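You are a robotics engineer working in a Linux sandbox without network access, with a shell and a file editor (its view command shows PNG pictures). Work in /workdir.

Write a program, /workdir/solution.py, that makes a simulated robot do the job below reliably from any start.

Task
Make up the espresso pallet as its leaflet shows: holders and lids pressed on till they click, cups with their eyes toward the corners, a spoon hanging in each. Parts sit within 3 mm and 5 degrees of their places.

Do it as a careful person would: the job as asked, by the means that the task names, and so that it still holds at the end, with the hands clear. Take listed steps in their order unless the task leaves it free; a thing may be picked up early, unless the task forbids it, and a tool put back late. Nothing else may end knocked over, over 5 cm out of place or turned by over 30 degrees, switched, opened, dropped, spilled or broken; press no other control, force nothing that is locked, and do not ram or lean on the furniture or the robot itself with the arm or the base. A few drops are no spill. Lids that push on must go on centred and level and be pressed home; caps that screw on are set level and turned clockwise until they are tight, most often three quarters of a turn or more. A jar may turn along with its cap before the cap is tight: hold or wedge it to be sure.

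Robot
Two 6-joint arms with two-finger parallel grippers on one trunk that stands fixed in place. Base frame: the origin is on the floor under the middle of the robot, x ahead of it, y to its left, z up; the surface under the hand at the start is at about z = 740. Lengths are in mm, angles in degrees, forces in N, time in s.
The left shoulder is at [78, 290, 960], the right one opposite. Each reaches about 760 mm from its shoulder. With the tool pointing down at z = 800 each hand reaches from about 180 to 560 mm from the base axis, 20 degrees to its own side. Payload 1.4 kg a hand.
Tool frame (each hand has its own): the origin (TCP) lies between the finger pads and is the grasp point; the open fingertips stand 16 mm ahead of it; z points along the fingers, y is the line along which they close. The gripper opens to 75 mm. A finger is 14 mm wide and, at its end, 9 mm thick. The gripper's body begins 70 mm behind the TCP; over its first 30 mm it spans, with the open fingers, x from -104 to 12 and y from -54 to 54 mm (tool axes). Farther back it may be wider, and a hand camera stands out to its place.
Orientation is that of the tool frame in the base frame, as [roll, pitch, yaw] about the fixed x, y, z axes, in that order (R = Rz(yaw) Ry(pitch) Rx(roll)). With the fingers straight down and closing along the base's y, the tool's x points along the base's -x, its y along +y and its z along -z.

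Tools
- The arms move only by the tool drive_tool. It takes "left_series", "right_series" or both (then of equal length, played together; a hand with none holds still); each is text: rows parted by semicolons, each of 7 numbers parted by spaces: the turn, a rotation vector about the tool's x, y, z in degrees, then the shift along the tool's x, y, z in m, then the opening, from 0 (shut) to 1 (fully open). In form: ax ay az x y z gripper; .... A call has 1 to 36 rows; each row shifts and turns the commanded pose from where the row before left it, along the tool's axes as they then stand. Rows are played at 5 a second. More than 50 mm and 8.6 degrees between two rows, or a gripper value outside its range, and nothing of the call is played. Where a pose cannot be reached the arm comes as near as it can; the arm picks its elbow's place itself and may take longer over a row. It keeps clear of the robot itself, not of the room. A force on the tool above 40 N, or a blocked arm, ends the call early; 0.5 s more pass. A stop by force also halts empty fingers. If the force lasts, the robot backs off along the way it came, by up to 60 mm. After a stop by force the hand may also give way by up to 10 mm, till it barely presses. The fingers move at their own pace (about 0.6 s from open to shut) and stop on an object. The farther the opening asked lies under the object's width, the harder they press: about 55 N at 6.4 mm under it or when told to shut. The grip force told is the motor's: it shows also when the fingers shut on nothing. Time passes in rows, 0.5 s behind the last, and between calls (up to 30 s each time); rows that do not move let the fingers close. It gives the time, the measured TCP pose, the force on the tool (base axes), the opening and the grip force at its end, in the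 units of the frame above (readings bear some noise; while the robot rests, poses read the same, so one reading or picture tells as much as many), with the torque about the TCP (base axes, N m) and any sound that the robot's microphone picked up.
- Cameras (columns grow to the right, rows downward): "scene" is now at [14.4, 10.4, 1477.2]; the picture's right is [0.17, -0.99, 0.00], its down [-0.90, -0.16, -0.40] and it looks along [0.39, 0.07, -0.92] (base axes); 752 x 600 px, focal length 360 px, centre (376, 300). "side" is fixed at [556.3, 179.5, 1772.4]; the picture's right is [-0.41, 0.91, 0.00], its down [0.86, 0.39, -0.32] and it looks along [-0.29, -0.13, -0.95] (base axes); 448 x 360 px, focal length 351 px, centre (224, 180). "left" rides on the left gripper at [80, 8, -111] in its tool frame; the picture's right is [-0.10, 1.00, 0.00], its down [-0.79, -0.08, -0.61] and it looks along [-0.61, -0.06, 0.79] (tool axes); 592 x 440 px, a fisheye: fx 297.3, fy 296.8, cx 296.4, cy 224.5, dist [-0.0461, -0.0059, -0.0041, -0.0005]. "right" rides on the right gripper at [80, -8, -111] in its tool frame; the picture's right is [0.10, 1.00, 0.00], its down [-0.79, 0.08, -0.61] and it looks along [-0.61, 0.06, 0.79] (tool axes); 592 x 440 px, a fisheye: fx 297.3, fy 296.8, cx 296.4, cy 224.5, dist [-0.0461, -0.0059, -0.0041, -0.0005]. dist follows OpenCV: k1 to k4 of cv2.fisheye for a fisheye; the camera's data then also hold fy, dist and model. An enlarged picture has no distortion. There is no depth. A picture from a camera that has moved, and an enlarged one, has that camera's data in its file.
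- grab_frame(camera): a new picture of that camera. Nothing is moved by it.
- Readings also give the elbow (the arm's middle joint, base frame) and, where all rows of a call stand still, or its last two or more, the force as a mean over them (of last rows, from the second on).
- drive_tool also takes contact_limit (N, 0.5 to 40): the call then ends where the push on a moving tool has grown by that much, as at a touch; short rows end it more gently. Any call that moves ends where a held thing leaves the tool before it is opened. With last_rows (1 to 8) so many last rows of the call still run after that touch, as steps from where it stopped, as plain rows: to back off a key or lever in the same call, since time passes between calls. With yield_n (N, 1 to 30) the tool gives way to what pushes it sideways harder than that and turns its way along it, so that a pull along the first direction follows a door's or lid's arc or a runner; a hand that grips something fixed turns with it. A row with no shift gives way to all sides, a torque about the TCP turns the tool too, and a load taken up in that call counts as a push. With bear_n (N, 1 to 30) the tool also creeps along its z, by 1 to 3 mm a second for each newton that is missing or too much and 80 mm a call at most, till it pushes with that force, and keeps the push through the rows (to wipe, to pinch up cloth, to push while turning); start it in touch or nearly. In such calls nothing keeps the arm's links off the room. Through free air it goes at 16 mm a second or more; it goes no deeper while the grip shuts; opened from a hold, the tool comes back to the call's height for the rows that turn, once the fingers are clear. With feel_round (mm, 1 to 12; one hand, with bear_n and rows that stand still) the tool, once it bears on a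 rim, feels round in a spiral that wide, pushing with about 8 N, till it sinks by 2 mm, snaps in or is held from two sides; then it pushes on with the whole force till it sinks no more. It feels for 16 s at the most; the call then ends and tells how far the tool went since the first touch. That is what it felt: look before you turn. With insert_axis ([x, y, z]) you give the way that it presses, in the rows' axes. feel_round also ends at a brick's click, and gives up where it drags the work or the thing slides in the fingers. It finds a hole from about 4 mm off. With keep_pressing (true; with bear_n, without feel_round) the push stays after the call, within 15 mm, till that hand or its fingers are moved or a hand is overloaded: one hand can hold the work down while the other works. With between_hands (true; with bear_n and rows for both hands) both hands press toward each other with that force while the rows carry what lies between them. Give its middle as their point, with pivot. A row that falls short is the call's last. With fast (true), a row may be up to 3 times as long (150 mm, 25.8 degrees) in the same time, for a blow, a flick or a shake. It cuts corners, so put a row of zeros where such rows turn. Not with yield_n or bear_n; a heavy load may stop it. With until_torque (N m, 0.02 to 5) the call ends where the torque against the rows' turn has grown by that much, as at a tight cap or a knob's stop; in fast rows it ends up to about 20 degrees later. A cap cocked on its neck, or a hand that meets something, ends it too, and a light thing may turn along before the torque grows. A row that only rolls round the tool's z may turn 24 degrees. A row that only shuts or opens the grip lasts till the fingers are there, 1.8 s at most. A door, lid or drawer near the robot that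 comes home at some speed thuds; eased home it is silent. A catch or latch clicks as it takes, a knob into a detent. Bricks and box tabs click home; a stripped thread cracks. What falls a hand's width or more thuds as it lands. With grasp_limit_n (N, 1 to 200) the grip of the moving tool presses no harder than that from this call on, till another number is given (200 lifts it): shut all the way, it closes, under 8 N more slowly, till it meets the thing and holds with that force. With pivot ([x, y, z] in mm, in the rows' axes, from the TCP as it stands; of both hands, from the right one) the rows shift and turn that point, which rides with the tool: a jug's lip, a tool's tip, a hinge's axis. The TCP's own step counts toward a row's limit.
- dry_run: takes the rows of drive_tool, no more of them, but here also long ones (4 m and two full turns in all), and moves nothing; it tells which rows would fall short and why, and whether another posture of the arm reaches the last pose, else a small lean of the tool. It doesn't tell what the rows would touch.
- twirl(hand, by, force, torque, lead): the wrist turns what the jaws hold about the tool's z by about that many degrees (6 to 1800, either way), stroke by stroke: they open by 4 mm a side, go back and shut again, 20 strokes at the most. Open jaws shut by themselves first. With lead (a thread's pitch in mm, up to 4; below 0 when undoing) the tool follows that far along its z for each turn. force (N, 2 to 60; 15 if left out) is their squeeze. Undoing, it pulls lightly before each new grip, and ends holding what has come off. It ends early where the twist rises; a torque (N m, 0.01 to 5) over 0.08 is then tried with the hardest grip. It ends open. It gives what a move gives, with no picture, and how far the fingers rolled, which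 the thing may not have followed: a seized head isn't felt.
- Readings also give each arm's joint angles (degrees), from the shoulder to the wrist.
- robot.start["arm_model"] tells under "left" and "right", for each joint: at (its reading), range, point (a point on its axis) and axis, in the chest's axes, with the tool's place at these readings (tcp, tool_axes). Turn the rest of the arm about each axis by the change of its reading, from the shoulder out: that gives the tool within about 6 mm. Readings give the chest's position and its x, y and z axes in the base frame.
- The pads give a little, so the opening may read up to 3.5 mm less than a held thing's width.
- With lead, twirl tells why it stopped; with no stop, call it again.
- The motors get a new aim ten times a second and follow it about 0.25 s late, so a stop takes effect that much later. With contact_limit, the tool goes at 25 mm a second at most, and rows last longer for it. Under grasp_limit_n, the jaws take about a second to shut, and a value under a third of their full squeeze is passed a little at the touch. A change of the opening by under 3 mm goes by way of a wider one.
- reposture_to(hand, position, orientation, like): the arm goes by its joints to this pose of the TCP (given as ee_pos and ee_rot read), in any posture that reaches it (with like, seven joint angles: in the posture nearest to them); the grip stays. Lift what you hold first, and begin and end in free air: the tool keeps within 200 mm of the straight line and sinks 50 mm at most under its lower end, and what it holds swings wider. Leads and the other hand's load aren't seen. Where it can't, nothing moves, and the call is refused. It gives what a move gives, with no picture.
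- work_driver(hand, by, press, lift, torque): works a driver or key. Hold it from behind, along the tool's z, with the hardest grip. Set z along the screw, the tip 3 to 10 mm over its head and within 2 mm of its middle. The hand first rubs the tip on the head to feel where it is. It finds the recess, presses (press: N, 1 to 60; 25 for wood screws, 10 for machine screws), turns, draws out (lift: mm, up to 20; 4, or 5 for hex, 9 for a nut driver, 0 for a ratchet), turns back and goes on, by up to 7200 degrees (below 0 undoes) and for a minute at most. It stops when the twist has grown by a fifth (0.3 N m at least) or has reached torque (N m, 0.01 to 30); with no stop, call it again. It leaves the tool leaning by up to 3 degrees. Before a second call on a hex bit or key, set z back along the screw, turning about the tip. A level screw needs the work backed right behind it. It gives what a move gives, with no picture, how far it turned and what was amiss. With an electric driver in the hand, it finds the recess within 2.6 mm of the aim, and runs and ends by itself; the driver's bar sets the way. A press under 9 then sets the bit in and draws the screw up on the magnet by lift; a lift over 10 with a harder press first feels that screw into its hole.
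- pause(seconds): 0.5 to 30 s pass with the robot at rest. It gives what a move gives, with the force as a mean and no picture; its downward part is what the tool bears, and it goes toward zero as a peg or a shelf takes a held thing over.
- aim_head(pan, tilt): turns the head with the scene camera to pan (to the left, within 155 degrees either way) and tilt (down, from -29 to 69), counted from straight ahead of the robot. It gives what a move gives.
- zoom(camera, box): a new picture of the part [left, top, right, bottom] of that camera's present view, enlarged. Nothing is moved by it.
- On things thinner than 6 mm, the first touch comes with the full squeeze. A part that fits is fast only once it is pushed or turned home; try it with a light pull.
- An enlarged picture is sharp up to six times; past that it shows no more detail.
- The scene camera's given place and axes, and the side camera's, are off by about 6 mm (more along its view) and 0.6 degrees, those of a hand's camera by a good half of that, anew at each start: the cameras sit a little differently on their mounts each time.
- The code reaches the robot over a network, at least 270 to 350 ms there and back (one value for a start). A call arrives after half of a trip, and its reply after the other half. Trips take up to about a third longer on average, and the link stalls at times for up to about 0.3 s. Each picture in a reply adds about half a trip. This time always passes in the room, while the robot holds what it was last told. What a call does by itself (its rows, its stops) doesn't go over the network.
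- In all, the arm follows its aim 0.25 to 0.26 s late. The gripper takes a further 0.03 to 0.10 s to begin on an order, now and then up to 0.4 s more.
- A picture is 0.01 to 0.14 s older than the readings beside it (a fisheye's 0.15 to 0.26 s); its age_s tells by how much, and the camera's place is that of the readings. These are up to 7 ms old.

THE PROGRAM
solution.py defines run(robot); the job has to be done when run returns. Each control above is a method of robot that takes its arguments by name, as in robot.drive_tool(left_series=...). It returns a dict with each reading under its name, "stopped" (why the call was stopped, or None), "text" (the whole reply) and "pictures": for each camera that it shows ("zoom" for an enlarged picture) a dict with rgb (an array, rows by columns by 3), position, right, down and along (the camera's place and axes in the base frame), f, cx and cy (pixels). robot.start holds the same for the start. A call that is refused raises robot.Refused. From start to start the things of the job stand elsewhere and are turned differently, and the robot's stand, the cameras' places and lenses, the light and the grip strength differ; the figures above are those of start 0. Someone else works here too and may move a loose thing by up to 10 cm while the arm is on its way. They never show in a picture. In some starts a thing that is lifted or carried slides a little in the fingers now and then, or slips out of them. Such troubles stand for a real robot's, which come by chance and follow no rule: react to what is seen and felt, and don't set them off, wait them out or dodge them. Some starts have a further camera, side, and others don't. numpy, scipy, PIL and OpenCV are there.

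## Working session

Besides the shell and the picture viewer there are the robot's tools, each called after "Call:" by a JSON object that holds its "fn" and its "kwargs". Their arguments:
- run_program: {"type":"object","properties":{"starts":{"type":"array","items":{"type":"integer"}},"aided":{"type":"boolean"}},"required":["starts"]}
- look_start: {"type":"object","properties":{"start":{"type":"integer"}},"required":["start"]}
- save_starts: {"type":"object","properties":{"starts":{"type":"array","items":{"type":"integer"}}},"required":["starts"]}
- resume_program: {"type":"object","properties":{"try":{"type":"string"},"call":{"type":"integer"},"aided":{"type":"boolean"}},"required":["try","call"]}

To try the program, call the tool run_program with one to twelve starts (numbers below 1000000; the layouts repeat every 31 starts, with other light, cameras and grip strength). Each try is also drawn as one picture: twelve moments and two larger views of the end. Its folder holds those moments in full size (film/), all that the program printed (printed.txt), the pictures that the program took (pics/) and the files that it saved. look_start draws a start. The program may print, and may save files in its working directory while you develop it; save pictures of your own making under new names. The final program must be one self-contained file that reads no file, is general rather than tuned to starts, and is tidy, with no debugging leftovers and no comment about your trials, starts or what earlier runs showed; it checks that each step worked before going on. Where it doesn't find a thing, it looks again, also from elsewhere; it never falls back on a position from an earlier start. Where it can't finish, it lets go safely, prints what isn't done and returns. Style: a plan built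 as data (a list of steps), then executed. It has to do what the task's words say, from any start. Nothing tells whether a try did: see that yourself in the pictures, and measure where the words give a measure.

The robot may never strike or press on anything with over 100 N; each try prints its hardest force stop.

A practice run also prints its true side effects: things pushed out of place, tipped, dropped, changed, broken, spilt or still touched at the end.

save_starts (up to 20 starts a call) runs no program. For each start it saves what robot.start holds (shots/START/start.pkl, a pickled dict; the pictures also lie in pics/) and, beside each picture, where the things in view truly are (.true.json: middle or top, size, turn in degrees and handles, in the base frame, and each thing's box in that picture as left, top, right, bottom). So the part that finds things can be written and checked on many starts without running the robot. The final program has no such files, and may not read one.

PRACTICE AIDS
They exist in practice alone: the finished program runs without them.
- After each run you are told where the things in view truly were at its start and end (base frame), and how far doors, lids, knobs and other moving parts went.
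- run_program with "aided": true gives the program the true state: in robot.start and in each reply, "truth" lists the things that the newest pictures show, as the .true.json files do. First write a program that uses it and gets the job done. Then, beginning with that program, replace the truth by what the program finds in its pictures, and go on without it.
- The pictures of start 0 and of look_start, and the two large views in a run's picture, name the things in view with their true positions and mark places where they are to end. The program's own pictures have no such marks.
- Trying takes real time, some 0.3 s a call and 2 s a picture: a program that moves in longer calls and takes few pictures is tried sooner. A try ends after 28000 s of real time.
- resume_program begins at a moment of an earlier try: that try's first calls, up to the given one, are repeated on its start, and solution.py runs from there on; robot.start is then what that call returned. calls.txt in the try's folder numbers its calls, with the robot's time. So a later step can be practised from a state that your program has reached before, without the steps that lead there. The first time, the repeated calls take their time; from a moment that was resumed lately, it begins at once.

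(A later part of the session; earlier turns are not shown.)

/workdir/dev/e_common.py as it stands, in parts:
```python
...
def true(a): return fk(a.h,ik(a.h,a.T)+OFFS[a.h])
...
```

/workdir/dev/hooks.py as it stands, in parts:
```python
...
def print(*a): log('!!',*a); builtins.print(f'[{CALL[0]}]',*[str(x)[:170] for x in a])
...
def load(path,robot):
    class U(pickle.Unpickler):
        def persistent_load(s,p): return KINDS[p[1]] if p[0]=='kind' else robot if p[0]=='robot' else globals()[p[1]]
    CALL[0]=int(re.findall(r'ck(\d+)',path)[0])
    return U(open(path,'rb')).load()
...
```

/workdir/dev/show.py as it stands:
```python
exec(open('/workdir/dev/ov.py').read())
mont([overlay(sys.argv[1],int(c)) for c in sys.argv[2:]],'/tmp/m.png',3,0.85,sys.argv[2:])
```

```bash
cd /workdir && awk -F'[][]' '$2>=561 && $2<=700' runs/014_start3/log.txt | cut -c1-210 | head -90
```

```text
[561] refit lid True [367.1 58.7 841.4] y-44.8 t0.2 d[-0.1 -0. 0.4 1.3] 0.99/92 0.76/59 0.87/148
[561] inspect >>>> lid None [0. 0. 0. 0. 0. 1.3] fast True truth [([358.0, 64.0, 847.0], -45.0, 0)] 
[561] #### checkpoint 12 the spoon at the fourth corner
[561] choose ==== left spoon [547.7 -34.2] h0 p38 -> [393. 31.6 849.1] base cup drop 9 cost 6.8 t1032.7 cpu196 
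[566] refit rack True [543.3 -96.5 745.6] y-4.1 t0.8 d[-0.1 -5.5 5.6 0.2] 0.88/427 0.88/430 0.88/429
[567] refit spoon True [546.7 -38.8 820.3] y-4.6 t0.7 d[0. 0.1 0. -0.4] 0.92/65 0.92/65
[569] refit rack True [543.3 -96.2 746.1] y-4.0 t1.0 d[0. 0.3 0.5 0.2] 0.92/491 0.92/489 0.92/490
[570] refit spoon True [545.4 -38.1 821.3] y-4.4 t1.5 d[-1.1 0.1 0.7 -0. ] 0.97/85 0.97/87
[575] refit rack True [543.5 -96.2 745.9] y-4.0 t1.3 d[0.1 -0. -0.1 -0.1] 0.91/544 0.91/543
[576] refit spoon True [543.9 -37.8 821.7] y-4.3 t7.0 d[-1.4 0.1 0.6 0.2] 0.86/82 0.89/84
[584] sight_load spoon w17.1 t0.7 d[-0.5 0.1 1. -0.1 1.2 0.1] 0.90/95 0.88/90 0.89/94
[587] refit plate True [325.6 99.9 770.4] y-0.0 t0.5 d[2.2 -2.3 3.4 0.1] 0.90/177 0.89/176 0.91/243
[588] refit cup True [369.7 55.9 775.2] y-46.0 t0.6 d[0.2 -0.2 0. -0. ] 0.95/121 0.00/0 0.96/183
[589] sight_load spoon w17.1 t3.8 d[-0.2 -0. 0.4 -0.1 3.5 0.1] SLID 0.90/95 0.96/105 0.96/105
[594] refit plate True [325.8 100.2 769.7] y-0.0 t0.7 d[0.2 0.3 -0.7 0. ] 0.86/176 0.89/241
[595] refit cup True [370.2 56.1 774.8] y-46.0 t0.9 d[0.3 -0.1 0.1 -0. ] 0.90/114 0.00/0 0.93/171
[596] sight_load spoon w17.1 t0.7 d[-0. 0. 0. 0. -0. -0.] 0.94/90 0.94/90 0.93/89
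[599] settle n3 miss [0.6 -0.2 0.4 -0.2 -0.2 0.1] 
[600] refit plate True [326.2 100.4 769.7] y0.0 t0.8 d[0.4 0.2 0. 0.1] 0.84/175 0.87/239
[601] refit cup True [370.8 56.3 774.9] y-45.9 t1.0 d[0.1 -0. 0. -0. ] 0.87/111 0.00/0 0.90/165
[602] sight_load spoon w17.1 t1.3 d[-0.1 0. 0. 0. -0. -0. ] 0.90/85 0.95/89 0.90/85
[605] settle n3 miss [-0.9 0.1 -1.4 -0. 0.1 -0.2] 
[606] refit plate True [326.1 100.2 770. ] y-0.0 t0.7 d[-0.1 -0.2 0.3 -0.1] 0.86/185 0.88/249
[607] refit cup True [370.7 56. 775.2] y-46.0 t1.0 d[0.1 -0. 0. 0. ] 0.87/109 0.00/0 0.91/164
[608] sight_load spoon w17.1 t1.1 d[-0. 0. 0. 0. -0. -0.] 0.93/84 0.94/85 0.93/84
[612] refit plate True [326.4 100.6 769.7] y0.0 t0.7 d[0.3 0.4 -0.3 0.1] 0.87/181 0.88/244
[613] refit cup True [371. 56.4 774.8] y-45.9 t1.1 d[-0. -0. -0. 0.] 0.84/108 0.00/0 0.89/164
[614] sight_load spoon w17.1 t1.3 d[-0. -0. 0. -0. -0. 0.] 0.91/86 0.94/88 0.91/86
[614] line_up n28 (0, 0) [0. -0.2 58.1 -0.3 -0.1 -0. ] 
[615]  drive {'contact_limit': 7} F [-0.9, -0.8, 1.5] z 871.5 w 17.1  
[615] lower [-1. -0.8 10.1 -0.2 0.1 -0.1] 
[616] sight_load spoon EXC w17.1 t1.2 d[0. 0. 0. -0. 0. 0.] 0.93/13 0.86/12
[616] !! Trouble with the spoon at the fourth corner: the spoon does not lie in the fingers as it should.
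[620] refit rack True [540.9 -95.8 746.8] y-1.2 t1.2 d[-2.6 0.4 0.9 2.8] 0.73/281 0.72/278 0.72/277
[621] sight_load spoon w17.1 t1.0 d[0. 0. 0. -0. 0.1 0. ] 0.96/105 0.94/101 0.96/105
[625] settle n3 miss [-0.2 0.5 -2.2 0.1 -0. -0. ] 
[626] refit rack True [541.9 -94.2 746.8] y-1.3 t1.2 d[1. 1.6 0. -0. ] 0.76/346 0.75/346
[627] sight_load spoon w17.1 t1.2 d[-0. -0. 0. -0. 0. 0.] 0.95/104 0.89/93 0.95/104
[632] settle n3 miss [-0.7 0.2 -0.8 0.1 0. -0. ] 
[633] refit rack True [541.7 -94.4 746.5] y-1.3 t1.2 d[-0.2 -0.2 -0.3 -0. ] 0.75/333 0.75/333
[634] sight_load spoon w17.1 t1.2 d[-0. -0. 0. -0. 0. 0.] 0.94/103 0.88/92 0.94/103
[637] settle n3 miss [-0.1 -0.5 0. 0.1 0. -0.1] 
[638] refit rack True [541.1 -95.4 746.6] y-1.3 t1.1 d[-0.6 -0.9 0. -0.1] 0.73/320 0.74/323
[639] sight_load spoon w17.1 t1.1 d[0. -0. 0. -0. 0. 0.] 0.95/104 0.88/91 0.94/103
[642] settle n3 miss [0.4 0.6 -0.2 -0. -0.2 0.3] 
[643] refit rack True [540.5 -95.7 746.6] y-1.3 t1.1 d[-0.6 -0.3 -0. -0. ] 0.74/330 0.74/327
[644] sight_load spoon w17.1 t1.3 d[-0. -0. 0. -0. 0. 0.] 0.95/104 0.90/94 0.95/104
[647] settle n3 miss [0.5 -1.2 1.7 -0. -0.1 -0.1] 
[647] line_up n28 (0, 0) [0.7 -1.3 59.2 -0. -0.1 -0.1] 
[648]  drive {'contact_limit': 7} F [-1.2, 1.0, -2.0] z 856.3 w 17.1 row 13 the force on the tool  
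[648] lower [3. -1. 29.1 -0.1 -0.6 0.1] 
[650] refit rack True [540.1 -96.2 746.8] y-0.9 t1.2 d[-0.4 -0.5 0.2 0.5] 0.72/303 0.71/300 0.73/308
[651] sight_load spoon w17.1 t1.4 d[0. -0. 0. -0. 0. 0.] 0.95/104 0.91/95 0.96/105
[654] settle n3 miss [0.5 -0.2 0.1 -0.2 -0.2 0.1] 
[655] refit rack True [539.8 -95.4 746.2] y-0.9 t1.1 d[-0.3 0.8 -0.6 0. ] 0.73/324 0.73/325
[656] sight_load spoon w17.1 t1.4 d[-0. -0. 0. -0. 0. 0.] 0.95/104 0.90/94 0.95/104
[659] settle n3 miss [0.1 1.2 0. -0. 0.1 0.2] 
[660] refit rack True [541.7 -93.8 747. ] y-0.7 t1.2 d[1.9 1.6 0.8 0.1] 0.73/334 0.72/333
[661] sight_load spoon w17.1 t1.0 d[-0. -0. 0. -0. 0. 0.] 0.94/103 0.90/94 0.94/102
[665] settle n3 miss [0.1 -0.4 0.4 -0.2 -0.2 0. ] 
[666] refit rack True [541.7 -93.1 746.5] y-0.6 t1.1 d[0.1 0.7 -0.5 0.1] 0.73/320 0.72/318
[667] sight_load spoon w17.1 t1.4 d[-0. -0. 0. -0. 0. 0.] 0.96/105 0.91/95 0.96/105
[670] settle n3 miss [-0.7 0.8 -3.3 -0.1 0. -0.1] 
[671] refit rack True [541.8 -93.5 747.1] y-0.7 t1.2 d[0.1 -0.4 0.7 -0.1] 0.72/330 0.72/330
[672] sight_load spoon w17.1 t1.2 d[-0. -0. 0. -0. 0. 0.] 0.94/102 0.89/89 0.94/102
[678] settle n3 miss [-0.4 -0.2 -1.9 -0. -0.2 0. ] 
[678] line_up n29 (0, 0) [-0.2 -0.3 55.7 -0. -0.2 0. ] 
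[679]  drive {'contact_limit': 7} F [0.9, 0.6, -0.8] z 879.6 w 17.1 row 3 the force on the tool  
[679] lower [0.1 -1.5 51.9 -0.2 -0.4 -0. ] 
[681] refit rack True [540.5 -95.1 746.9] y-0.7 t1.2 d[-1.3 -1.5 -0.3 -0. ] 0.69/272 0.68/269 0.68/269
[682] sight_load spoon w17.1 t1.6 d[0. -0. 0. -0. 0. 0.] 0.97/106 0.88/91 0.96/105
[687] settle n3 miss [1. -0.2 0.3 0.2 -0. -0.2] 
[688] refit rack True [540.1 -94.9 746.2] y-0.8 t1.1 d[-0.4 0.2 -0.6 -0.1] 0.71/314 0.72/316
[689] sight_load spoon w17.1 t1.1 d[-0. 0. 0. -0. 0. 0.] 0.93/101 0.89/93 0.94/102
[689] line_up n9 (-1.8, 0) [-1.5 -0.2 60.5 0.3 -0.1 -0.1] 
[690]  drive {'contact_limit': 7} F [-3.4, 3.8, 0.3] z 879.8 w 17.1 row 5 the force on the tool  
[690] lower [0.3 -0.4 52.8 0.4 -0.2 -0. ] 
[692] refit rack True [540.2 -95.6 746.7] y-0.8 t1.1 d[0.1 -0.7 0.5 -0.1] 0.71/300 0.71/300 0.73/307
[693] sight_load spoon w17.1 t1.1 d[0. -0. 0. -0. 0. 0.] 0.95/104 0.88/91 0.94/103
[698] settle n3 miss [-0.2 -0.3 -1. 0.1 -0.1 -0.1] 
[699] refit rack True [540.5 -94.7 746.5] y-0.8 t1.1 d[0.3 0.9 -0.3 0. ] 0.72/328 0.72/327
[700] sight_load spoon w17.1 t1.2 d[-0. 0. 0. -0. 0. 0.] 0.95/104 0.89/93 0.96/105
```

```bash
cd /workdir && grep -E '====|>>>>|!!|SLID' runs/014_start9/log.txt | cut -c1-200 | head -60; ls -la --time-style=full-iso runs/014_start3/ck*.pkl runs/014_start9/ck*.pkl | awk '{print $7,$9}' | head -40; du -sh runs; df -h . | tail -1
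```

```text
[48] choose ==== right holder [386.5 -190.3] h345 p8 -> [259.3 64.1 767. ] base plate drop 0 cost 2.4 t148.8 cpu56 
[87] inspect >>>> holder None [0. 0. 0. 0. 0. -179.9] fast True truth [([248.0, 63.0, 780.0], 175.0, 0)] 
[87] choose ==== left holder [290.8 -45.1] h45 p0 -> [268.5 152.3 767. ] base plate drop 0 cost 2.5 t217.2 cpu69 
[127] inspect >>>> holder None [0. 0. 0. 0. 0. 90.] fast True truth [([256.0, 150.0, 780.0], 85.0, 0)] 
[128] choose ==== left holder [282.7 -141. ] h255 p8 -> [343.1 55. 767. ] base plate drop 0 cost 2.6 t288.2 cpu77 
[168] inspect >>>> holder None [0. 0. 0. 0. 0. 90.1] fast True truth [([334.0, 56.0, 780.0], 85.0, 0)] 
[168] choose ==== right holder [550.2 -231.6] h345 p16 -> [352.2 141.9 767. ] base plate drop 0 cost 3.3 t353.8 cpu87 
[203] inspect >>>> holder None [0. 0. 0. 0. 0. 0.3] fast True truth [([342.0, 142.0, 780.0], -95.0, 0)] 
[203] choose ==== left cup [383.8 251. ] h150 p8 -> [260.3 67.5 772. ] base plate drop 0 cost 2.3 t419.3 cpu98 
[233] inspect >>>> cup None [-0.2 -0.8 0. 0. 0. 0.1] fast False truth [([242.0, 60.0, 811.0], -140.0, 0)] 
[233] choose ==== left cup [433.6 370.5] h150 p8 -> [267.4 148.8 772. ] base plate drop 0 cost 2.4 t482.4 cpu107 
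[266] inspect >>>> cup None [0.9 -0.6 0. 0. 0. -0.8] fast False truth [([251.0, 157.0, 811.0], 129.0, 0)] 
[266] choose ==== left cup [297.5 351.5] h0 p8 -> [344.1 55.9 772. ] base plate drop 0 cost 5.4 t543.3 cpu115 
[299] inspect >>>> cup None [0.5 1.1 0. 0. 0. -0.2] fast False truth [([340.0, 50.0, 811.0], -50.0, 0)] 
[299] choose ==== left cup [279.2 273.3] h210 p0 -> [353. 141.7 772. ] base plate drop 0 cost 2.5 t609.0 cpu126 
[335] inspect >>>> cup None [0.2 0. 0. 0. 0. -0.2] fast False truth [([348.0, 147.0, 811.0], 40.0, 0)] 
[335] choose ==== left lid [497. 261.8] h15 p8 -> [258.4 65.1 839.5] base cup drop 0 cost 2.8 t677.4 cpu139 
[386] inspect >>>> lid None [0. 0. 0. 0. 0. 1.3] fast True truth [([248.0, 65.0, 847.0], -140.0, 0)] 
[386] choose ==== left lid [477.7 62.7] h120 p8 -> [266.2 150.1 839.5] base cup drop 0 cost 2.8 t767.8 cpu155 
[424] inspect >>>> lid None [0. 0. 0. 0. 0. 0.7] fast True truth [] 
[424] choose ==== left lid [552.8 160.1] h45 p8 -> [345.3 56.6 839.5] base cup drop 0 cost 3.0 t831.9 cpu166 
[460] inspect >>>> lid None [0. 0. 0. 0. 0. 0.] fast True truth [([334.0, 57.0, 847.0], -50.0, 0)] 
[460] choose ==== left lid [577.3 362.9] h270 p8 -> [352.9 140.3 839.5] base cup drop 0 cost 3.1 t899.0 cpu178 
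[504] inspect >>>> lid None [0. 0. 0. 0. 0. -0.5] fast True truth [([341.0, 143.0, 847.0], 40.0, 0)] 
[504] choose ==== right spoon [492.6 -155.9] h0 p31 -> [242.2 180.1 849.1] base cup drop 9 cost 6.6 t968.5 cpu189 
[836] !! Trouble with the spoon at the second corner: the spoon does not go home.
[852] choose ==== right spoon [492.7 -159.2] h0 p38 -> [243.6 184.1 849.6] base cup drop 9 cost 6.6 t1409.1 cpu256 
[876] !! Trouble with the spoon at the second corner: the plate is not where it was.
[959] !! Trouble with the spoon at the second corner: the plate is not to be seen.
[1032] !! Trouble with the spoon at the second corner: the plate is not to be seen.
[1107] !! Trouble with the spoon at the second corner: the plate is not to be seen.
[1181] !! Trouble with the spoon at the second corner: the plate is not to be seen.
[1234] choose ==== left spoon [332.8 -58.5] h180 p8 -> [244.4 179.9 849.6] base cup drop 16 cost 5.1 t3994.6 cpu2055 
[1237] !! Trouble with the spoon at the second corner: the rack is not where it was.
[1273] choose ==== left spoon [369.3 -68.7] h180 p8 -> [244.4 179.9 849.6] base cup drop 16 cost 5.6 t4221.2 cpu2141 
[1276] !! Trouble with the spoon at the second corner: the rack is not where it was.
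[1311] choose ==== left spoon [332.9 -58.4] h180 p24 -> [244.4 179.9 849.6] base cup drop 16 cost 6.2 t4455.0 cpu2236 
[1314] !! Trouble with the spoon at the second corner: the rack is not where it was.
[1314] !! Stopped: the spoon at the second corner could not be done.
[1318] !! Not done: the spoon at the second corner is not in place; the spoon at the fourth corner is not in place; the spoon at the third corner is not in place; the spoon at the first corner is not 
11:01:30.821570712 runs/014_start3/ck135.pkl
11:03:55.108323579 runs/014_start3/ck182.pkl
11:06:15.796033741 runs/014_start3/ck229.pkl
11:08:05.941031039 runs/014_start3/ck257.pkl
11:10:14.772041977 runs/014_start3/ck290.pkl
11:12:59.672047660 runs/014_start3/ck334.pkl
11:14:49.796051455 runs/014_start3/ck360.pkl
11:17:30.761046338 runs/014_start3/ck415.pkl
11:19:49.564061787 runs/014_start3/ck461.pkl
10:56:53.488014361 runs/014_start3/ck48.pkl
11:22:40.660067683 runs/014_start3/ck519.pkl
11:25:03.621484176 runs/014_start3/ck561.pkl
10:59:06.772928864 runs/014_start3/ck86.pkl
11:01:05.476023046 runs/014_start9/ck127.pkl
11:03:09.812027331 runs/014_start9/ck168.pkl
11:04:58.268031069 runs/014_start9/ck203.pkl
11:06:43.373183388 runs/014_start9/ck233.pkl
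11:08:44.523178188 runs/014_start9/ck266.pkl
11:11:08.584696164 runs/014_start9/ck299.pkl
11:13:32.676048797 runs/014_start9/ck335.pkl
11:16:13.780573577 runs/014_start9/ck386.pkl
11:18:13.492627888 runs/014_start9/ck424.pkl
11:20:01.231502731 runs/014_start9/ck460.pkl
10:56:53.968014378 runs/014_start9/ck47.pkl
11:22:07.136066528 runs/014_start9/ck504.pkl
10:59:03.086992718 runs/014_start9/ck87.pkl
1.2G	runs
/dev/vda        252G  2.8G   79G   4% /
```

```bash
cd /workdir && python3 dev/show.py 014_start3 612 613 614 616 643 644 && awk -F'[][]' '$2>=504 && $2<=640' runs/014_start9/log.txt | cut -c1-190 | grep -v 'settle' | head -70
```

```text
[504] refit lid True [350.3 142.8 841. ] y39.9 t0.4 d[-0.2 0.2 0.6 -0.5] 0.95/88 1.00/78 0.97/166
[504] inspect >>>> lid None [0. 0. 0. 0. 0. -0.5] fast True truth [([341.0, 143.0, 847.0], 40.0, 0)] 
[504] #### checkpoint 12 the spoon at the second corner
[504] choose ==== right spoon [492.6 -155.9] h0 p31 -> [242.2 180.1 849.1] base cup drop 9 cost 6.6 t968.5 cpu189 
[509] refit rack True [495.3 -102.2 737.3] y-1.1 t0.5 d[1.8 -3.3 -2.7 -0.2] 0.81/318 0.81/317 0.81/318
[510] refit spoon True [494.2 -158.5 813.7] y-0.5 t2.0 d[0. -0. 0.6 0.7] 0.88/65 0.99/76
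[512] refit rack True [495.3 -101.9 737.1] y-1.2 t0.4 d[0. 0.3 -0.2 -0. ] 0.90/435 0.90/435 0.89/434
[513] refit spoon True [493.2 -158.4 814.1] y-0.2 t1.1 d[-0.8 0. 0.7 0.3] 0.85/68 0.86/69
[516] refit rack True [494.9 -99.6 737.1] y-0.9 t0.4 d[-0.3 2.3 0. 0.2] 0.87/466 0.87/467
[517] refit spoon True [492.6 -156.4 813.8] y-0.0 t1.4 d[-0.3 -0.1 -0.1 -0.1] 0.97/88 0.96/90
[523] sight_load spoon w16.6 t3.1 d[-0.7 0.4 -0.3 1.5 0.7 -0.9] 0.95/92 0.95/92 0.96/94
[525] refit plate True [305.1 107.1 770.5] y-5.3 t0.5 d[0.8 4.2 3.5 0.3] 0.85/184 0.85/185 0.84/263
[526] refit cup True [266.1 155.3 775.8] y129.2 t0.7 d[-0. 0.1 0. 0. ] 0.90/111 0.00/0 0.93/181
[527] sight_load spoon w16.6 t0.6 d[-0. 0. 0. 0. 0. -0.] 0.92/90 0.92/89 0.92/90
[533] refit plate True [304.3 107.6 770.6] y-5.3 t0.5 d[-0.7 0.5 0.1 -0. ] 0.85/203 0.85/291
[534] refit cup True [265.4 155.9 775.9] y129.2 t0.7 d[0. 0.1 0. 0. ] 0.89/119 0.00/0 0.91/180
[535] sight_load spoon w16.6 t0.7 d[-0. 0. 0. 0. -0. -0.] 0.90/79 0.91/79 0.91/80
[540] refit plate True [304.3 107.3 770.5] y-5.3 t0.5 d[-0. -0.3 -0.1 -0.1] 0.86/211 0.86/296
[541] refit cup True [265.5 155.8 775.7] y129.1 t0.7 d[0. 0.1 0.1 0. ] 0.89/119 0.00/0 0.91/179
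[542] sight_load spoon w16.6 t0.7 d[-0. 0. 0. -0. -0. 0.] 0.88/75 0.89/76 0.89/76
[548] refit plate True [305.1 106.7 769.8] y-5.5 t0.5 d[0.8 -0.5 -0.7 -0.1] 0.88/213 0.87/296
[549] refit cup True [266.4 155.4 775. ] y129.0 t0.8 d[0. 0.1 0. 0. ] 0.86/115 0.00/0 0.90/177
[550] sight_load spoon w16.6 t0.8 d[-0. 0. 0. -0. -0. 0.] 0.89/77 0.90/78 0.90/78
[556] refit plate True [304.9 106.8 769.7] y-5.5 t0.5 d[-0.2 0. -0.1 -0. ] 0.88/217 0.88/307
[557] refit cup True [266.2 155.5 774.9] y129.0 t0.9 d[0. 0. 0. 0.] 0.87/116 0.00/0 0.89/176
[558] sight_load spoon w16.6 t0.8 d[-0. 0. 0. -0. -0. 0.] 0.89/75 0.89/75 0.89/75
[563] line_up n39 (0, 0) [0.8 -0.4 58.6 -0.2 -0.1 0.1] 
[564]  drive {'contact_limit': 7} F [-0.5, -1.6, -1.2] z 919.3 w 16.6 row 2 the force on the tool  
[564] lower [1. -0.6 58.2 -0.2 -0.1 0.2] 
[566] refit plate True [304.4 107.4 769.8] y-5.4 t0.5 d[-0.5 0.6 0.1 0.1] 0.86/198 0.88/202 0.87/281
[567] refit cup True [265.6 156.2 775.1] y129.0 t0.9 d[-0. 0.1 0. 0. ] 0.87/112 0.00/0 0.90/175
[568] sight_load spoon w16.6 t1.3 d[0. 0. -0. 0. 0. 0.] 0.92/89 0.92/89 0.92/89
[574] refit plate True [304.4 107.4 770.3] y-5.4 t0.6 d[0. 0. 0.5 0. ] 0.87/210 0.87/296
[575] refit cup True [265.6 156.2 775.6] y129.1 t1.0 d[-0. 0. -0. 0.] 0.86/114 0.00/0 0.88/173
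[576] sight_load spoon w16.6 t1.1 d[-0. 0. 0. -0. -0. 0.] 0.90/77 0.90/77 0.90/77
[582] refit plate True [304.7 107. 769.9] y-5.5 t0.5 d[0.3 -0.4 -0.4 -0.1] 0.86/203 0.86/291
[583] refit cup True [265.9 155.9 775.1] y129.0 t1.0 d[-0.1 0. 0. 0. ] 0.84/110 0.00/0 0.87/170
[584] sight_load spoon w16.6 t1.2 d[-0. 0. 0. -0. -0. 0.] 0.90/80 0.90/80 0.90/80
[590] refit plate True [305.4 106.6 770.6] y-5.6 t0.6 d[0.7 -0.4 0.7 -0.1] 0.87/214 0.87/300
[591] refit cup True [266.7 155.6 775.8] y128.9 t1.0 d[-0. 0.1 -0. 0. ] 0.86/115 0.00/0 0.89/175
[592] sight_load spoon w16.6 t1.1 d[0. 0. 0. -0. -0. 0.] 0.91/75 0.89/73 0.91/75
[598] refit plate True [305.2 107.2 770.3] y-5.6 t0.6 d[-0.3 0.5 -0.3 0. ] 0.87/214 0.86/299
[599] refit cup True [266.5 156.1 775.5] y128.9 t1.0 d[0.1 -0.1 -0. 0. ] 0.87/116 0.00/0 0.89/174
[600] sight_load spoon w16.6 t1.3 d[-0. 0. 0. -0. -0. 0.] 0.90/76 0.89/75 0.90/76
[603] line_up n38 (0, 0) [-0.1 -0.3 57.3 0.2 0.1 0.2] 
[604]  drive {'contact_limit': 7} F [-4.2, -7.7, -3.1] z 917.3 w 16.6 row 3 the force on the tool  
[604] lower [-0.5 0.1 55.5 0.3 0.2 0.2] 
[606] refit plate True [304.5 107.3 769.5] y-5.3 t0.7 d[-0.7 0.2 -0.8 0.2] 0.88/200 0.88/200 0.85/273
[607] refit cup True [265.6 156. 775. ] y129.1 t1.2 d[0. -0.1 0.1 0. ] 0.86/111 0.00/0 0.90/175
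[608] sight_load spoon w16.6 t1.0 d[0. -0. -0. -0. 0. 0.] 0.91/88 0.91/88 0.91/88
[614] refit plate True [305.3 106.7 769.7] y-5.5 t0.6 d[0.9 -0.6 0.2 -0.2] 0.86/205 0.86/293
[615] refit cup True [266.7 155.4 775.1] y128.9 t1.1 d[0.1 -0.1 0. 0. ] 0.85/113 0.00/0 0.87/172
[616] sight_load spoon w16.6 t1.6 d[-0. 0. 0. -0. -0. 0.] 0.91/80 0.90/79 0.91/80
[620] refit plate True [304.7 107.3 770.2] y-5.5 t0.6 d[-0.6 0.6 0.5 0.1] 0.84/214 0.85/298
[621] refit cup True [266.1 155.9 775.5] y129.0 t1.0 d[0. -0. -0.1 0. ] 0.84/113 0.00/0 0.87/171
[622] sight_load spoon w16.6 t1.1 d[-0. 0. 0. -0. -0. 0.] 0.89/75 0.88/73 0.90/76
[628] refit plate True [304.2 107.4 770.3] y-5.4 t0.6 d[-0.5 0.1 0.1 0. ] 0.86/220 0.86/305
[629] refit cup True [265.5 156.1 775.5] y129.0 t1.1 d[-0.1 0. -0. 0. ] 0.84/112 0.00/0 0.88/173
[630] sight_load spoon w16.6 t1.2 d[-0. 0. 0. -0. -0. 0.] 0.91/74 0.89/72 0.90/73
[634] refit plate True [304.7 107. 770. ] y-5.5 t0.6 d[0.4 -0.5 -0.3 -0.1] 0.85/210 0.86/297
[635] refit cup True [265.9 155.7 775.3] y129.0 t1.1 d[-0.1 0.1 0.1 0. ] 0.83/111 0.00/0 0.88/172
[636] sight_load spoon w16.6 t1.2 d[-0. -0. 0. -0. -0. 0.] 0.90/76 0.89/74 0.90/76
[639] line_up n34 (-1.8, 0) [-2.8 -0.4 56.2 0. 0.2 -0.3] 
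[640]  drive {'contact_limit': 7} F [-1.8, -2.9, -1.4] z 918.0 w 16.6 row 2 the force on the tool  
[640] lower [-2.4 -0.6 56.4 -0.1 0.2 -0.2] 
```

View /tmp/m.png

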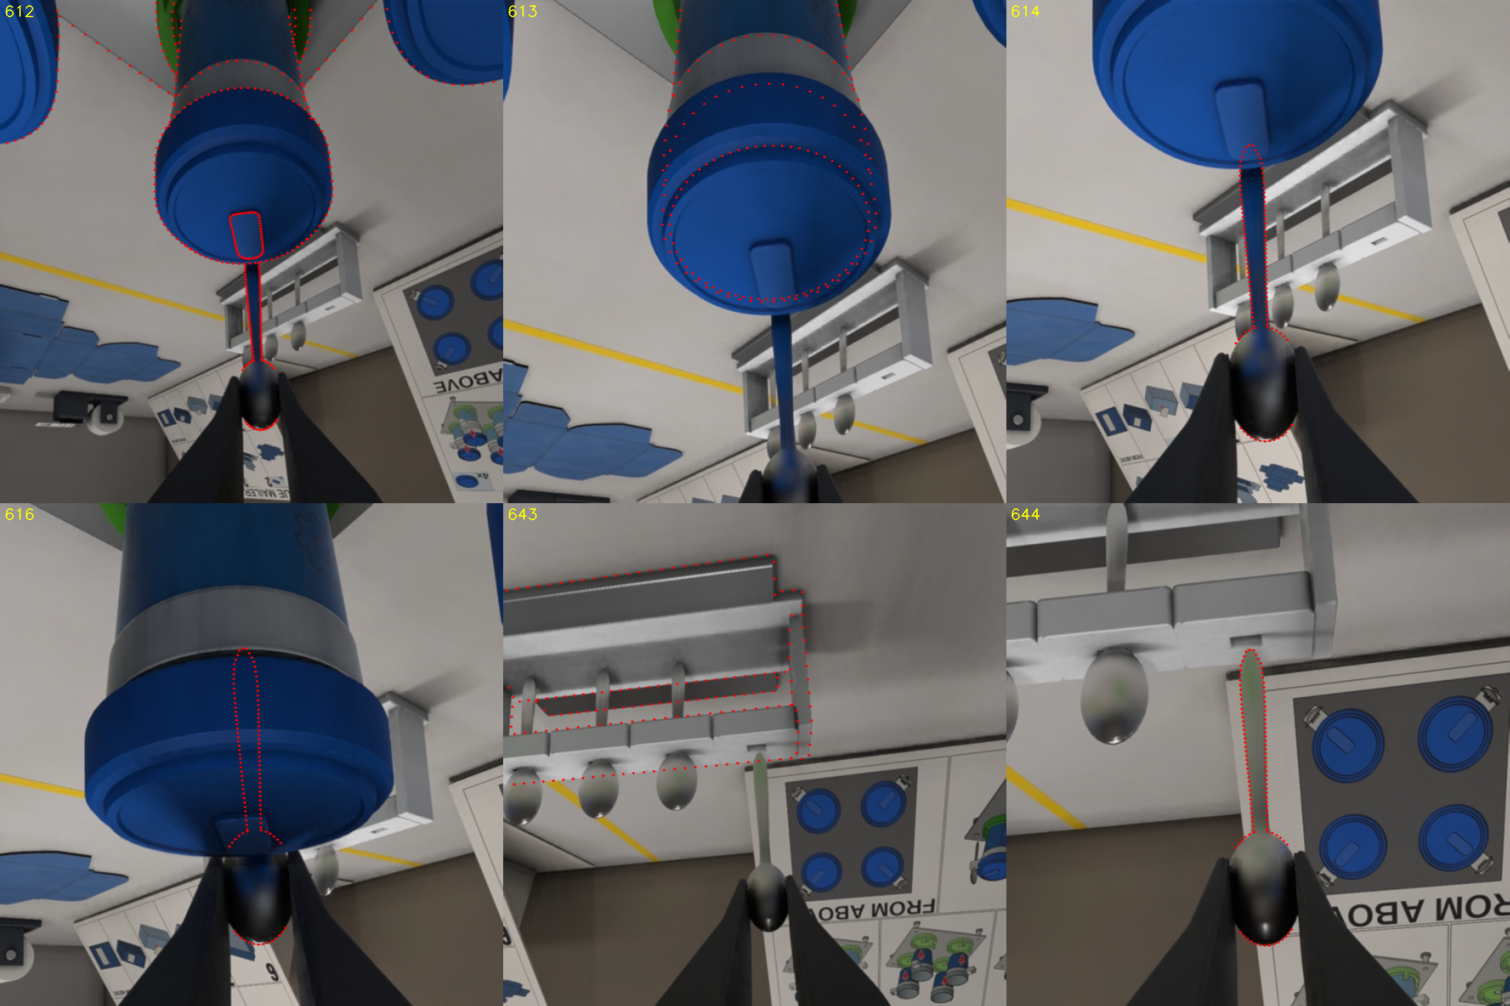

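```bash
cd /workdir && awk -F'[][]' '$2>=641 && $2<=880' runs/014_start9/log.txt | grep -E 'drive|lower|line_up|!!|====|SLID|False|roll' | cut -c1-170 | head -60; echo; awk -F'[][]' '$2>=836 && $2<=880' runs/014_start9/log.txt | cut -c1-170 | tail -32
```

```text
[676] line_up n35 (1.8, 0) [2.6 -1. 59.5 -0.1 -0.1 0. ] 
[677]  drive {'contact_limit': 7} F [-3.2, -4.1, -1.2] z 921.1 w 16.6 row 2 the force on the tool  
[677] lower [2.3 -0.9 59.6 -0.1 -0.1 0.1] 
[713] line_up n35 (0, 2.5) [0.4 2.1 57.1 -0.1 -0.1 0.2] 
[714]  drive {'contact_limit': 7} F [0.9, 2.5, -0.3] z 916.4 w 16.6 row 2 the force on the tool  
[714] lower [-0.4 2.7 55.1 0.1 -0. 0.2] 
[756] line_up n41 (0, -2.5) [0. -2.5 58.1 0. -0.1 0.2] 
[757]  drive {'contact_limit': 7} F [-1.5, -2.9, -1.1] z 918.6 w 16.6 row 2 the force on the tool  
[757] lower [-0.4 -2.5 57. 0. -0.1 0.1] 
[795] line_up n37 (-3.5, 0) [-3. -0.4 57.5 -0.1 -0. -0. ] 
[796]  drive {'contact_limit': 7} F [-2.4, -3.6, -1.1] z 917.9 w 16.6 row 2 the force on the tool  
[796] lower [-3.2 -0.7 56.5 -0.1 -0.1 -0. ] 
[834] line_up n37 (3.5, 0) [2.8 -0.3 57.5 0.3 0.2 -0. ] 
[835]  drive {'contact_limit': 7} F [-2.4, -4.0, -1.7] z 919.0 w 16.6 row 2 the force on the tool  
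[835] lower [2.8 -0.3 57.3 0.3 0.2 -0. ] 
[836] !! Trouble with the spoon at the second corner: the spoon does not go home.
[845] line_up n7 (0, 0) [0.5 -0.2 58.6 0.1 0. -0.1] 
[846]  drive {'contact_limit': 7} F [0.6, -0.8, -0.3] z 825.1 w 16.6  
[846] lower [-0.9 0.7 1.6 0.1 0.1 -0.1] 
[852] choose ==== right spoon [492.7 -159.2] h0 p38 -> [243.6 184.1 849.6] base cup drop 9 cost 6.6 t1409.1 cpu256 
[872]  drive  F [2.2, 0.6, -7.3] z 899.5 w 17.2  
[876] refit plate False [304.9 107. 767. ] y-5.5 t0.0 d[0. 0. 0. -0.] 0.09/20 0.09/20
[876] line_up n1 (0, 0) [1.2 1.9 80.5 0.4 -0.3 0.3] 
[876] !! Trouble with the spoon at the second corner: the plate is not where it was.
[880] refit rack False [494.7 -99.6 738.7] y-1.9 t0.7 d[0. 0. 0. 0.] 0.07/25 0.07/26
[880] line_up n1 (0, 0) [0.7 -1.8 80.3 -0.2 -0. 0. ] 

[836] !! Trouble with the spoon at the second corner: the spoon does not go home.
[839] refit rack True [495.4 -102.2 737.2] y-1.7 t0.6 d[0.5 -2.6 0.2 -0.7] 0.82/286 0.81/284 0.81/284
[840] sight_load spoon w16.6 t0.5 d[0. -0. -0. -0. 0.1 0. ] 0.97/94 0.96/94 0.96/93
[843] settle n3 miss [0.5 -0.3 -0. 0.1 -0. -0.2] 
[844] refit rack True [495.4 -102.1 737.3] y-1.7 t0.6 d[0. 0.1 0. -0. ] 0.85/323 0.84/319
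[845] sight_load spoon w16.6 t0.5 d[0. -0. -0. -0. 0.1 0. ] 0.96/93 0.96/94 0.96/93
[845] line_up n7 (0, 0) [0.5 -0.2 58.6 0.1 0. -0.1] 
[846]  drive {'contact_limit': 7} F [0.6, -0.8, -0.3] z 825.1 w 16.6  
[846] lower [-0.9 0.7 1.6 0.1 0.1 -0.1] 
[847] sight_load spoon w16.6 t0.5 d[0. -0. 0. -0. 0. 0.] 0.95/58 0.90/56 0.95/58
[852] choose ==== right spoon [492.7 -159.2] h0 p38 -> [243.6 184.1 849.6] base cup drop 9 cost 6.6 t1409.1 cpu256 
[856] refit rack True [495. -102.5 736.9] y-1.7 t0.7 d[-0.5 -0.4 -3.1 0.1] 0.67/251 0.68/255 0.67/252
[857] refit spoon True [490.8 -158.2 814.6] y-1.5 t6.6 d[-1.4 0.4 0.5 -0.8] 0.56/35 0.56/36
[859] refit rack True [495.1 -100.6 738.1] y-1.8 t0.6 d[0.1 1.9 1.3 -0.1] 0.79/400 0.78/397 0.78/397
[860] refit spoon True [488.8 -156.6 816. ] y-1.7 t12.9 d[-1.5 0.2 0.5 -0.4] 0.68/55 0.80/66
[864] refit rack True [494.7 -99.6 738.7] y-1.9 t0.7 d[-0.4 1. 0.6 -0.1] 0.84/512 0.83/506
[865] refit spoon True [485.7 -155.5 815.8] y-1.2 t20.0 d[-2.5 0. -0.8 0.6] 0.71/65 0.74/69
[869] settle n3 miss [-0.5 0.8 -0.1 -0.3 0.3 0.2] 
[872]  drive  F [2.2, 0.6, -7.3] z 899.5 w 17.2  
[873] sight_load spoon w17.2 t4.2 d[0. 0. 1.1 1.1 0.7 -0.8] 0.71/74 0.70/73 0.68/71
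[876] refit plate False [304.9 107. 767. ] y-5.5 t0.0 d[0. 0. 0. -0.] 0.09/20 0.09/20
[876] line_up n1 (0, 0) [1.2 1.9 80.5 0.4 -0.3 0.3] 
[876] !! Trouble with the spoon at the second corner: the plate is not where it was.
[880] refit rack False [494.7 -99.6 738.7] y-1.9 t0.7 d[0. 0. 0. 0.] 0.07/25 0.07/26
[880] line_up n1 (0, 0) [0.7 -1.8 80.3 -0.2 -0. 0. ] 
```

View /workdir/runs/014_start9/film.png

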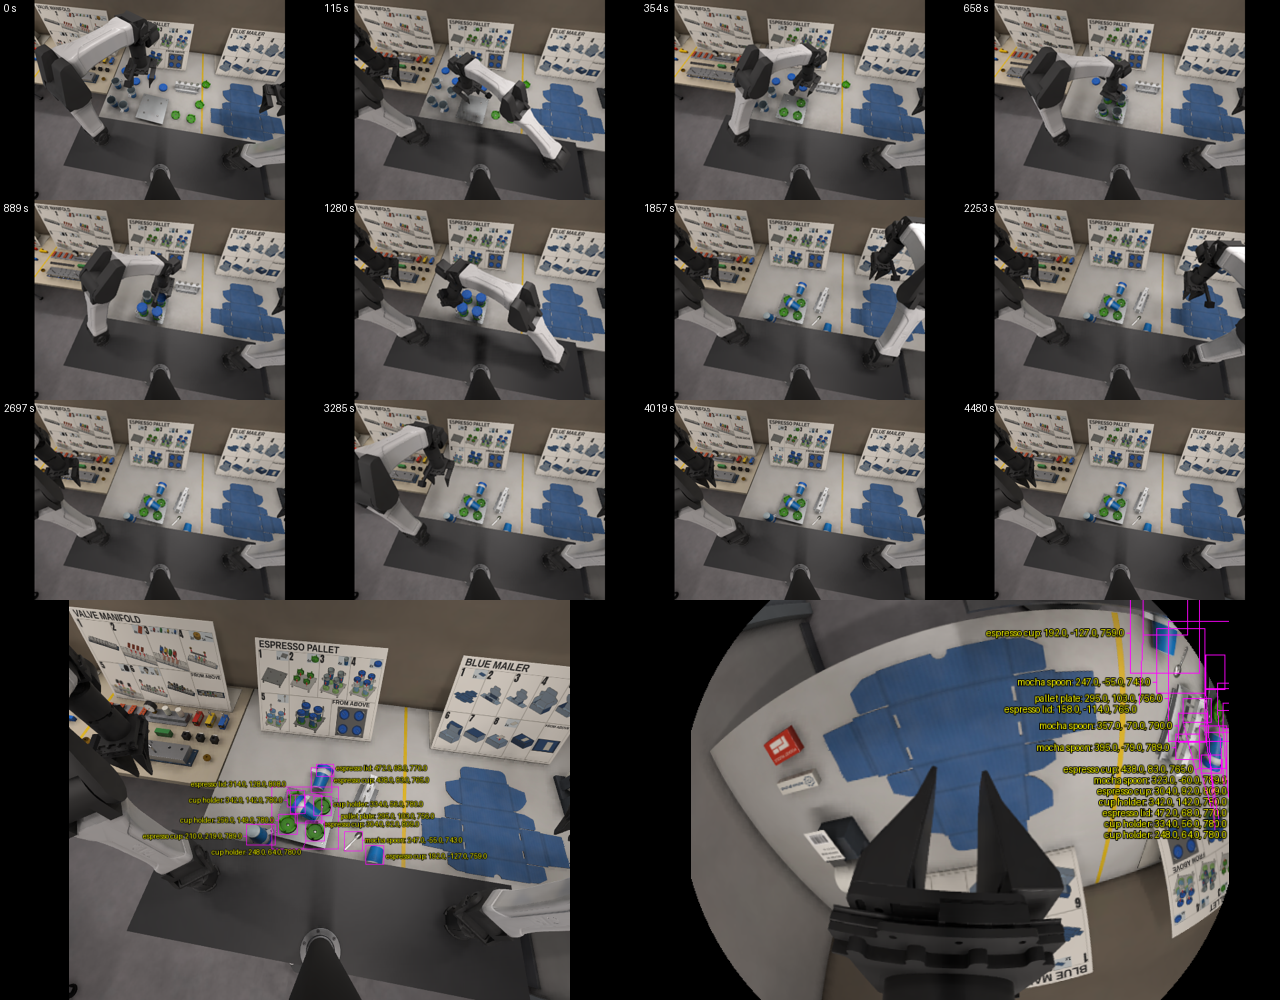

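```bash
cd /workdir && python3 dev/show.py 014_start9 857 860 865 873 876 558
```

```text
(no output)
```

View /tmp/m.png

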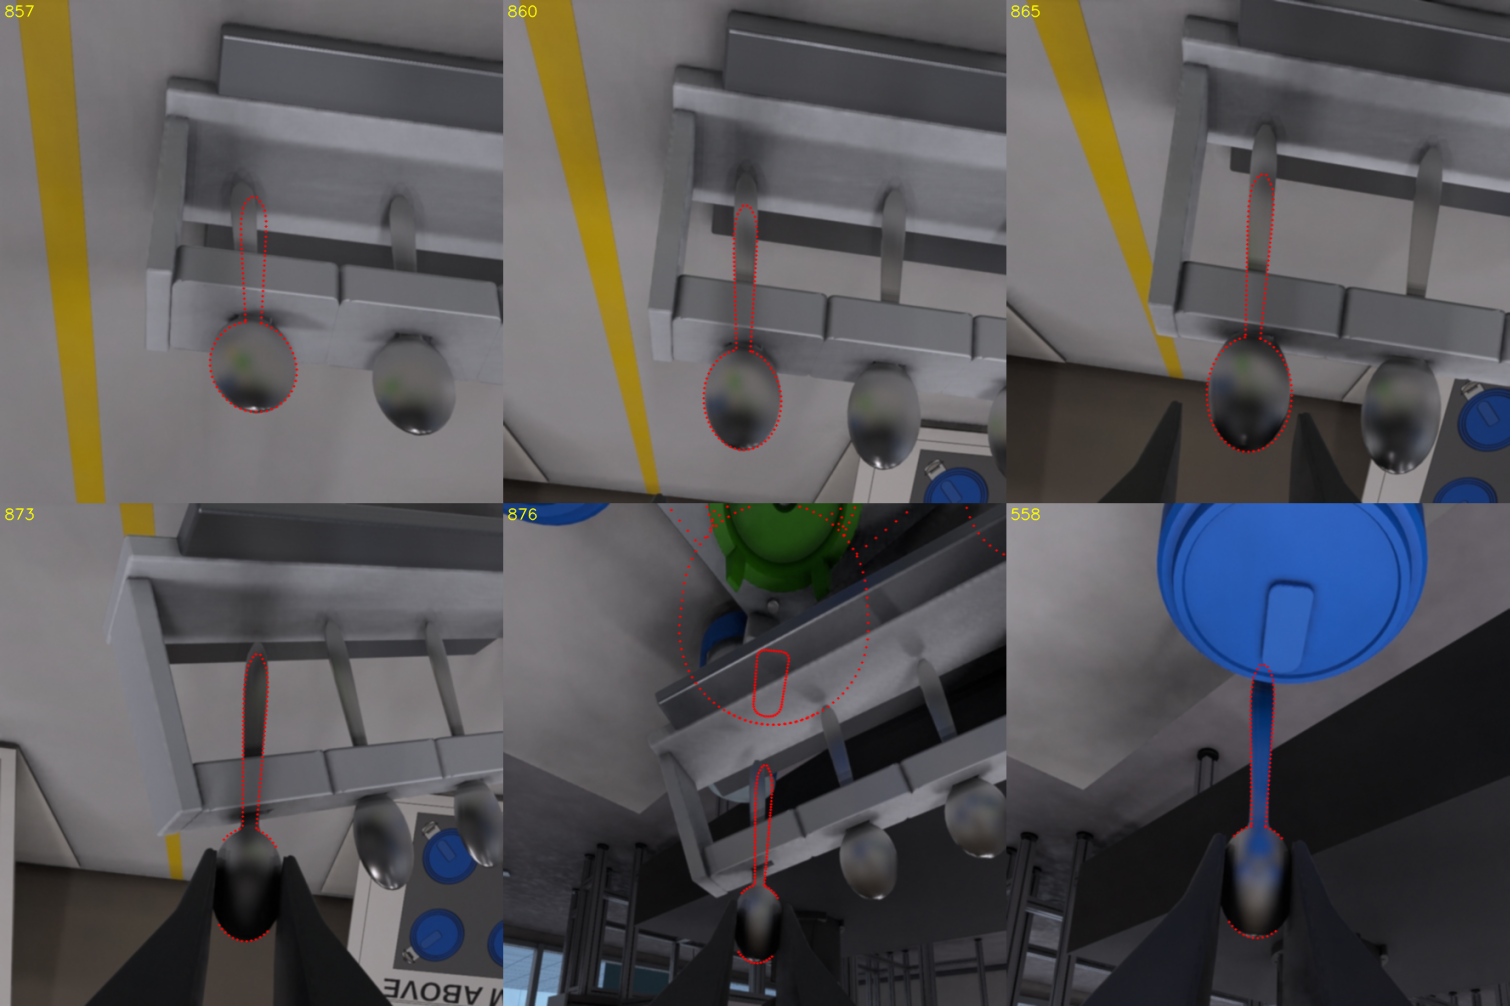

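```bash
cd /workdir && ls runs/014_start9 | head -30; sed -n '558,566p' runs/014_start9/calls.txt | cut -c1-400; grep -E 'drive' runs/014_start9/log.txt | sed -n '1,45p' | cut -c1-140; python3 - <<'E'
import json,glob
for n in range(12):
    s={}
    for f in glob.glob(f'/workdir/shots/{n}/pics/*.true.json'):
        for t in json.load(open(f))['things']:
            if 'spoon' in t['name'] or 'plate' in t['name']: s[tuple(t['centre'])]=(t['name'][:5],t.get('yaw'),t.get('tilt'))
    print(n,[(k[:2],v[1:]) for k,v in s.items()])
E
```

```text
calls.txt
ck127.pkl
ck168.pkl
ck203.pkl
ck233.pkl
ck266.pkl
ck299.pkl
ck335.pkl
ck386.pkl
ck424.pkl
ck460.pkl
ck47.pkl
ck504.pkl
ck87.pkl
film
film.png
log.txt
pics
printed.txt
seen.pkl
solution.py
558 1051.4 s zoom
559 1053.1 s drive_tool
560 1054.3 s drive_tool
561 1055.6 s drive_tool
562 1056.8 s drive_tool
563 1058.2 s drive_tool
564 1059.5 s drive_tool
565 1060.7 s drive_tool
566 1061.0 s zoom
[82]  drive {'contact_limit': 7} F [0.0, 3.8, 0.8] z 789.2 w 54.0 row 5 the force on the tool  ['heard: snap']
[122]  drive {'contact_limit': 7} F [-0.1, 0.2, -1.8] z 786.3 w 53.8 row 5 the force on the tool  ['heard: snap']
[163]  drive {'contact_limit': 7} F [-2.0, 1.7, 0.5] z 786.9 w 53.9 row 5 the force on the tool  ['heard: snap']
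[198]  drive {'contact_limit': 7} F [-2.6, -2.8, -0.3] z 792.1 w 54.0 row 5 the force on the tool  ['heard: snap']
[228]  drive {'contact_limit': 7} F [-0.3, 0.1, 0.9] z 846.7 w 49.8 row 11 the force on the tool  
[261]  drive {'contact_limit': 7} F [0.8, -1.3, 1.4] z 845.5 w 49.5 row 11 the force on the tool  
[294]  drive {'contact_limit': 7} F [0.3, -2.0, 1.6] z 845.7 w 49.1 row 10 the force on the tool  
[329]  drive {'contact_limit': 7} F [-1.8, 1.7, 1.1] z 845.8 w 49.5 row 10 the force on the tool  
[375]  drive {'contact_limit': 7} F [-1.5, 1.9, 1.8] z 862.1 w 58.3 row 7 the force on the tool  
[377]  drive  F [0.7, -0.2, 8.9] z 861.1 w 58.3  
[378]  drive  F [-1.0, 0.3, 11.2] z 859.8 w 58.3  ['heard: snap']
[418]  drive {'contact_limit': 7} F [-1.4, 0.5, -1.7] z 861.2 w 58.2 row 8 the force on the tool  ['heard: snap']
[453]  drive {'contact_limit': 7} F [-1.8, 0.9, 0.0] z 859.2 w 58.0 row 7 the force on the tool  ['heard: snap']
[498]  drive {'contact_limit': 7} F [-2.9, 1.7, 0.0] z 860.0 w 58.7 row 7 the force on the tool  ['heard: snap']
[564]  drive {'contact_limit': 7} F [-0.5, -1.6, -1.2] z 919.3 w 16.6 row 2 the force on the tool  
[604]  drive {'contact_limit': 7} F [-4.2, -7.7, -3.1] z 917.3 w 16.6 row 3 the force on the tool  
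[640]  drive {'contact_limit': 7} F [-1.8, -2.9, -1.4] z 918.0 w 16.6 row 2 the force on the tool  
[677]  drive {'contact_limit': 7} F [-3.2, -4.1, -1.2] z 921.1 w 16.6 row 2 the force on the tool  
[714]  drive {'contact_limit': 7} F [0.9, 2.5, -0.3] z 916.4 w 16.6 row 2 the force on the tool  
[757]  drive {'contact_limit': 7} F [-1.5, -2.9, -1.1] z 918.6 w 16.6 row 2 the force on the tool  
[796]  drive {'contact_limit': 7} F [-2.4, -3.6, -1.1] z 917.9 w 16.6 row 2 the force on the tool  
[835]  drive {'contact_limit': 7} F [-2.4, -4.0, -1.7] z 919.0 w 16.6 row 2 the force on the tool  
[846]  drive {'contact_limit': 7} F [0.6, -0.8, -0.3] z 825.1 w 16.6  
[872]  drive  F [2.2, 0.6, -7.3] z 899.5 w 17.2  
[883]  drive {'contact_limit': 7} F [0.8, -0.1, -0.5] z 832.3 w 17.0 row 7 the force on the tool  
0 [((235.0, 50.0), (-85.0, 0)), ((488.0, -71.0), (170.0, 0)), ((481.0, -108.0), (170.0, 0)), ((474.0, -146.0), (170.0, 0)), ((467.0, -183.0), (170.0, 0))]
1 [((417.0, 87.0), (84.0, 0)), ((504.0, -103.0), (-169.0, 0)), ((511.0, -141.0), (-169.0, 0)), ((519.0, -178.0), (-169.0, 0)), ((526.0, -215.0), (-169.0, 0))]
2 [((415.0, 110.0), (-90.0, 0)), ((597.0, -26.0), (-178.0, 0)), ((598.0, -64.0), (-178.0, 0)), ((599.0, -102.0), (-178.0, 0)), ((600.0, -140.0), (-178.0, 0))]
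3 [((315.0, 110.0), (-90.0, 0)), ((533.0, -30.0), (176.0, 0)), ((530.0, -68.0), (176.0, 0)), ((527.0, -106.0), (176.0, 0)), ((524.0, -144.0), (176.0, 0))]
4 [((423.0, 166.0), (-88.0, 0)), ((619.0, 5.0), (-179.0, 0)), ((619.0, -33.0), (-179.0, 0)), ((620.0, -71.0), (-179.0, 0)), ((621.0, -109.0), (-179.0, 0))]
5 [((442.0, -3.0), (-135.0, 0)), ((502.0, -253.0), (118.0, 0)), ((468.0, -271.0), (118.0, 0)), ((435.0, -288.0), (118.0, 0)), ((401.0, -306.0), (118.0, 0))]
6 [((383.0, 104.0), (-93.0, 0)), ((557.0, -29.0), (170.0, 0)), ((551.0, -67.0), (170.0, 0)), ((545.0, -104.0), (170.0, 0)), ((538.0, -142.0), (170.0, 0))]
7 [((309.0, 124.0), (-90.0, 0)), ((481.0, -31.0), (-159.0, 0)), ((494.0, -67.0), (-159.0, 0)), ((508.0, -102.0), (-159.0, 0)), ((521.0, -138.0), (-159.0, 0))]
8 [((403.0, 64.0), (-90.0, 0)), ((505.0, -76.0), (173.0, 0)), ((500.0, -114.0), (173.0, 0)), ((495.0, -152.0), (173.0, 0)), ((490.0, -189.0), (173.0, 0))]
9 [((295.0, 103.0), (-95.0, 0)), ((482.0, -42.0), (179.0, 0)), ((481.0, -80.0), (179.0, 0)), ((481.0, -118.0), (179.0, 0)), ((480.0, -156.0), (179.0, 0))]
10 [((387.0, 55.0), (-97.0, 0)), ((638.0, -64.0), (174.0, 0)), ((633.0, -102.0), (174.0, 0)), ((629.0, -140.0), (174.0, 0)), ((625.0, -177.0), (174.0, 0))]
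11 [((421.0, 95.0), (-87.0, 0)), ((574.0, -79.0), (-169.0, 0)), ((581.0, -116.0), (-169.0, 0)), ((589.0, -153.0), (-169.0, 0)), ((596.0, -190.0), (-169.0, 0))]
```

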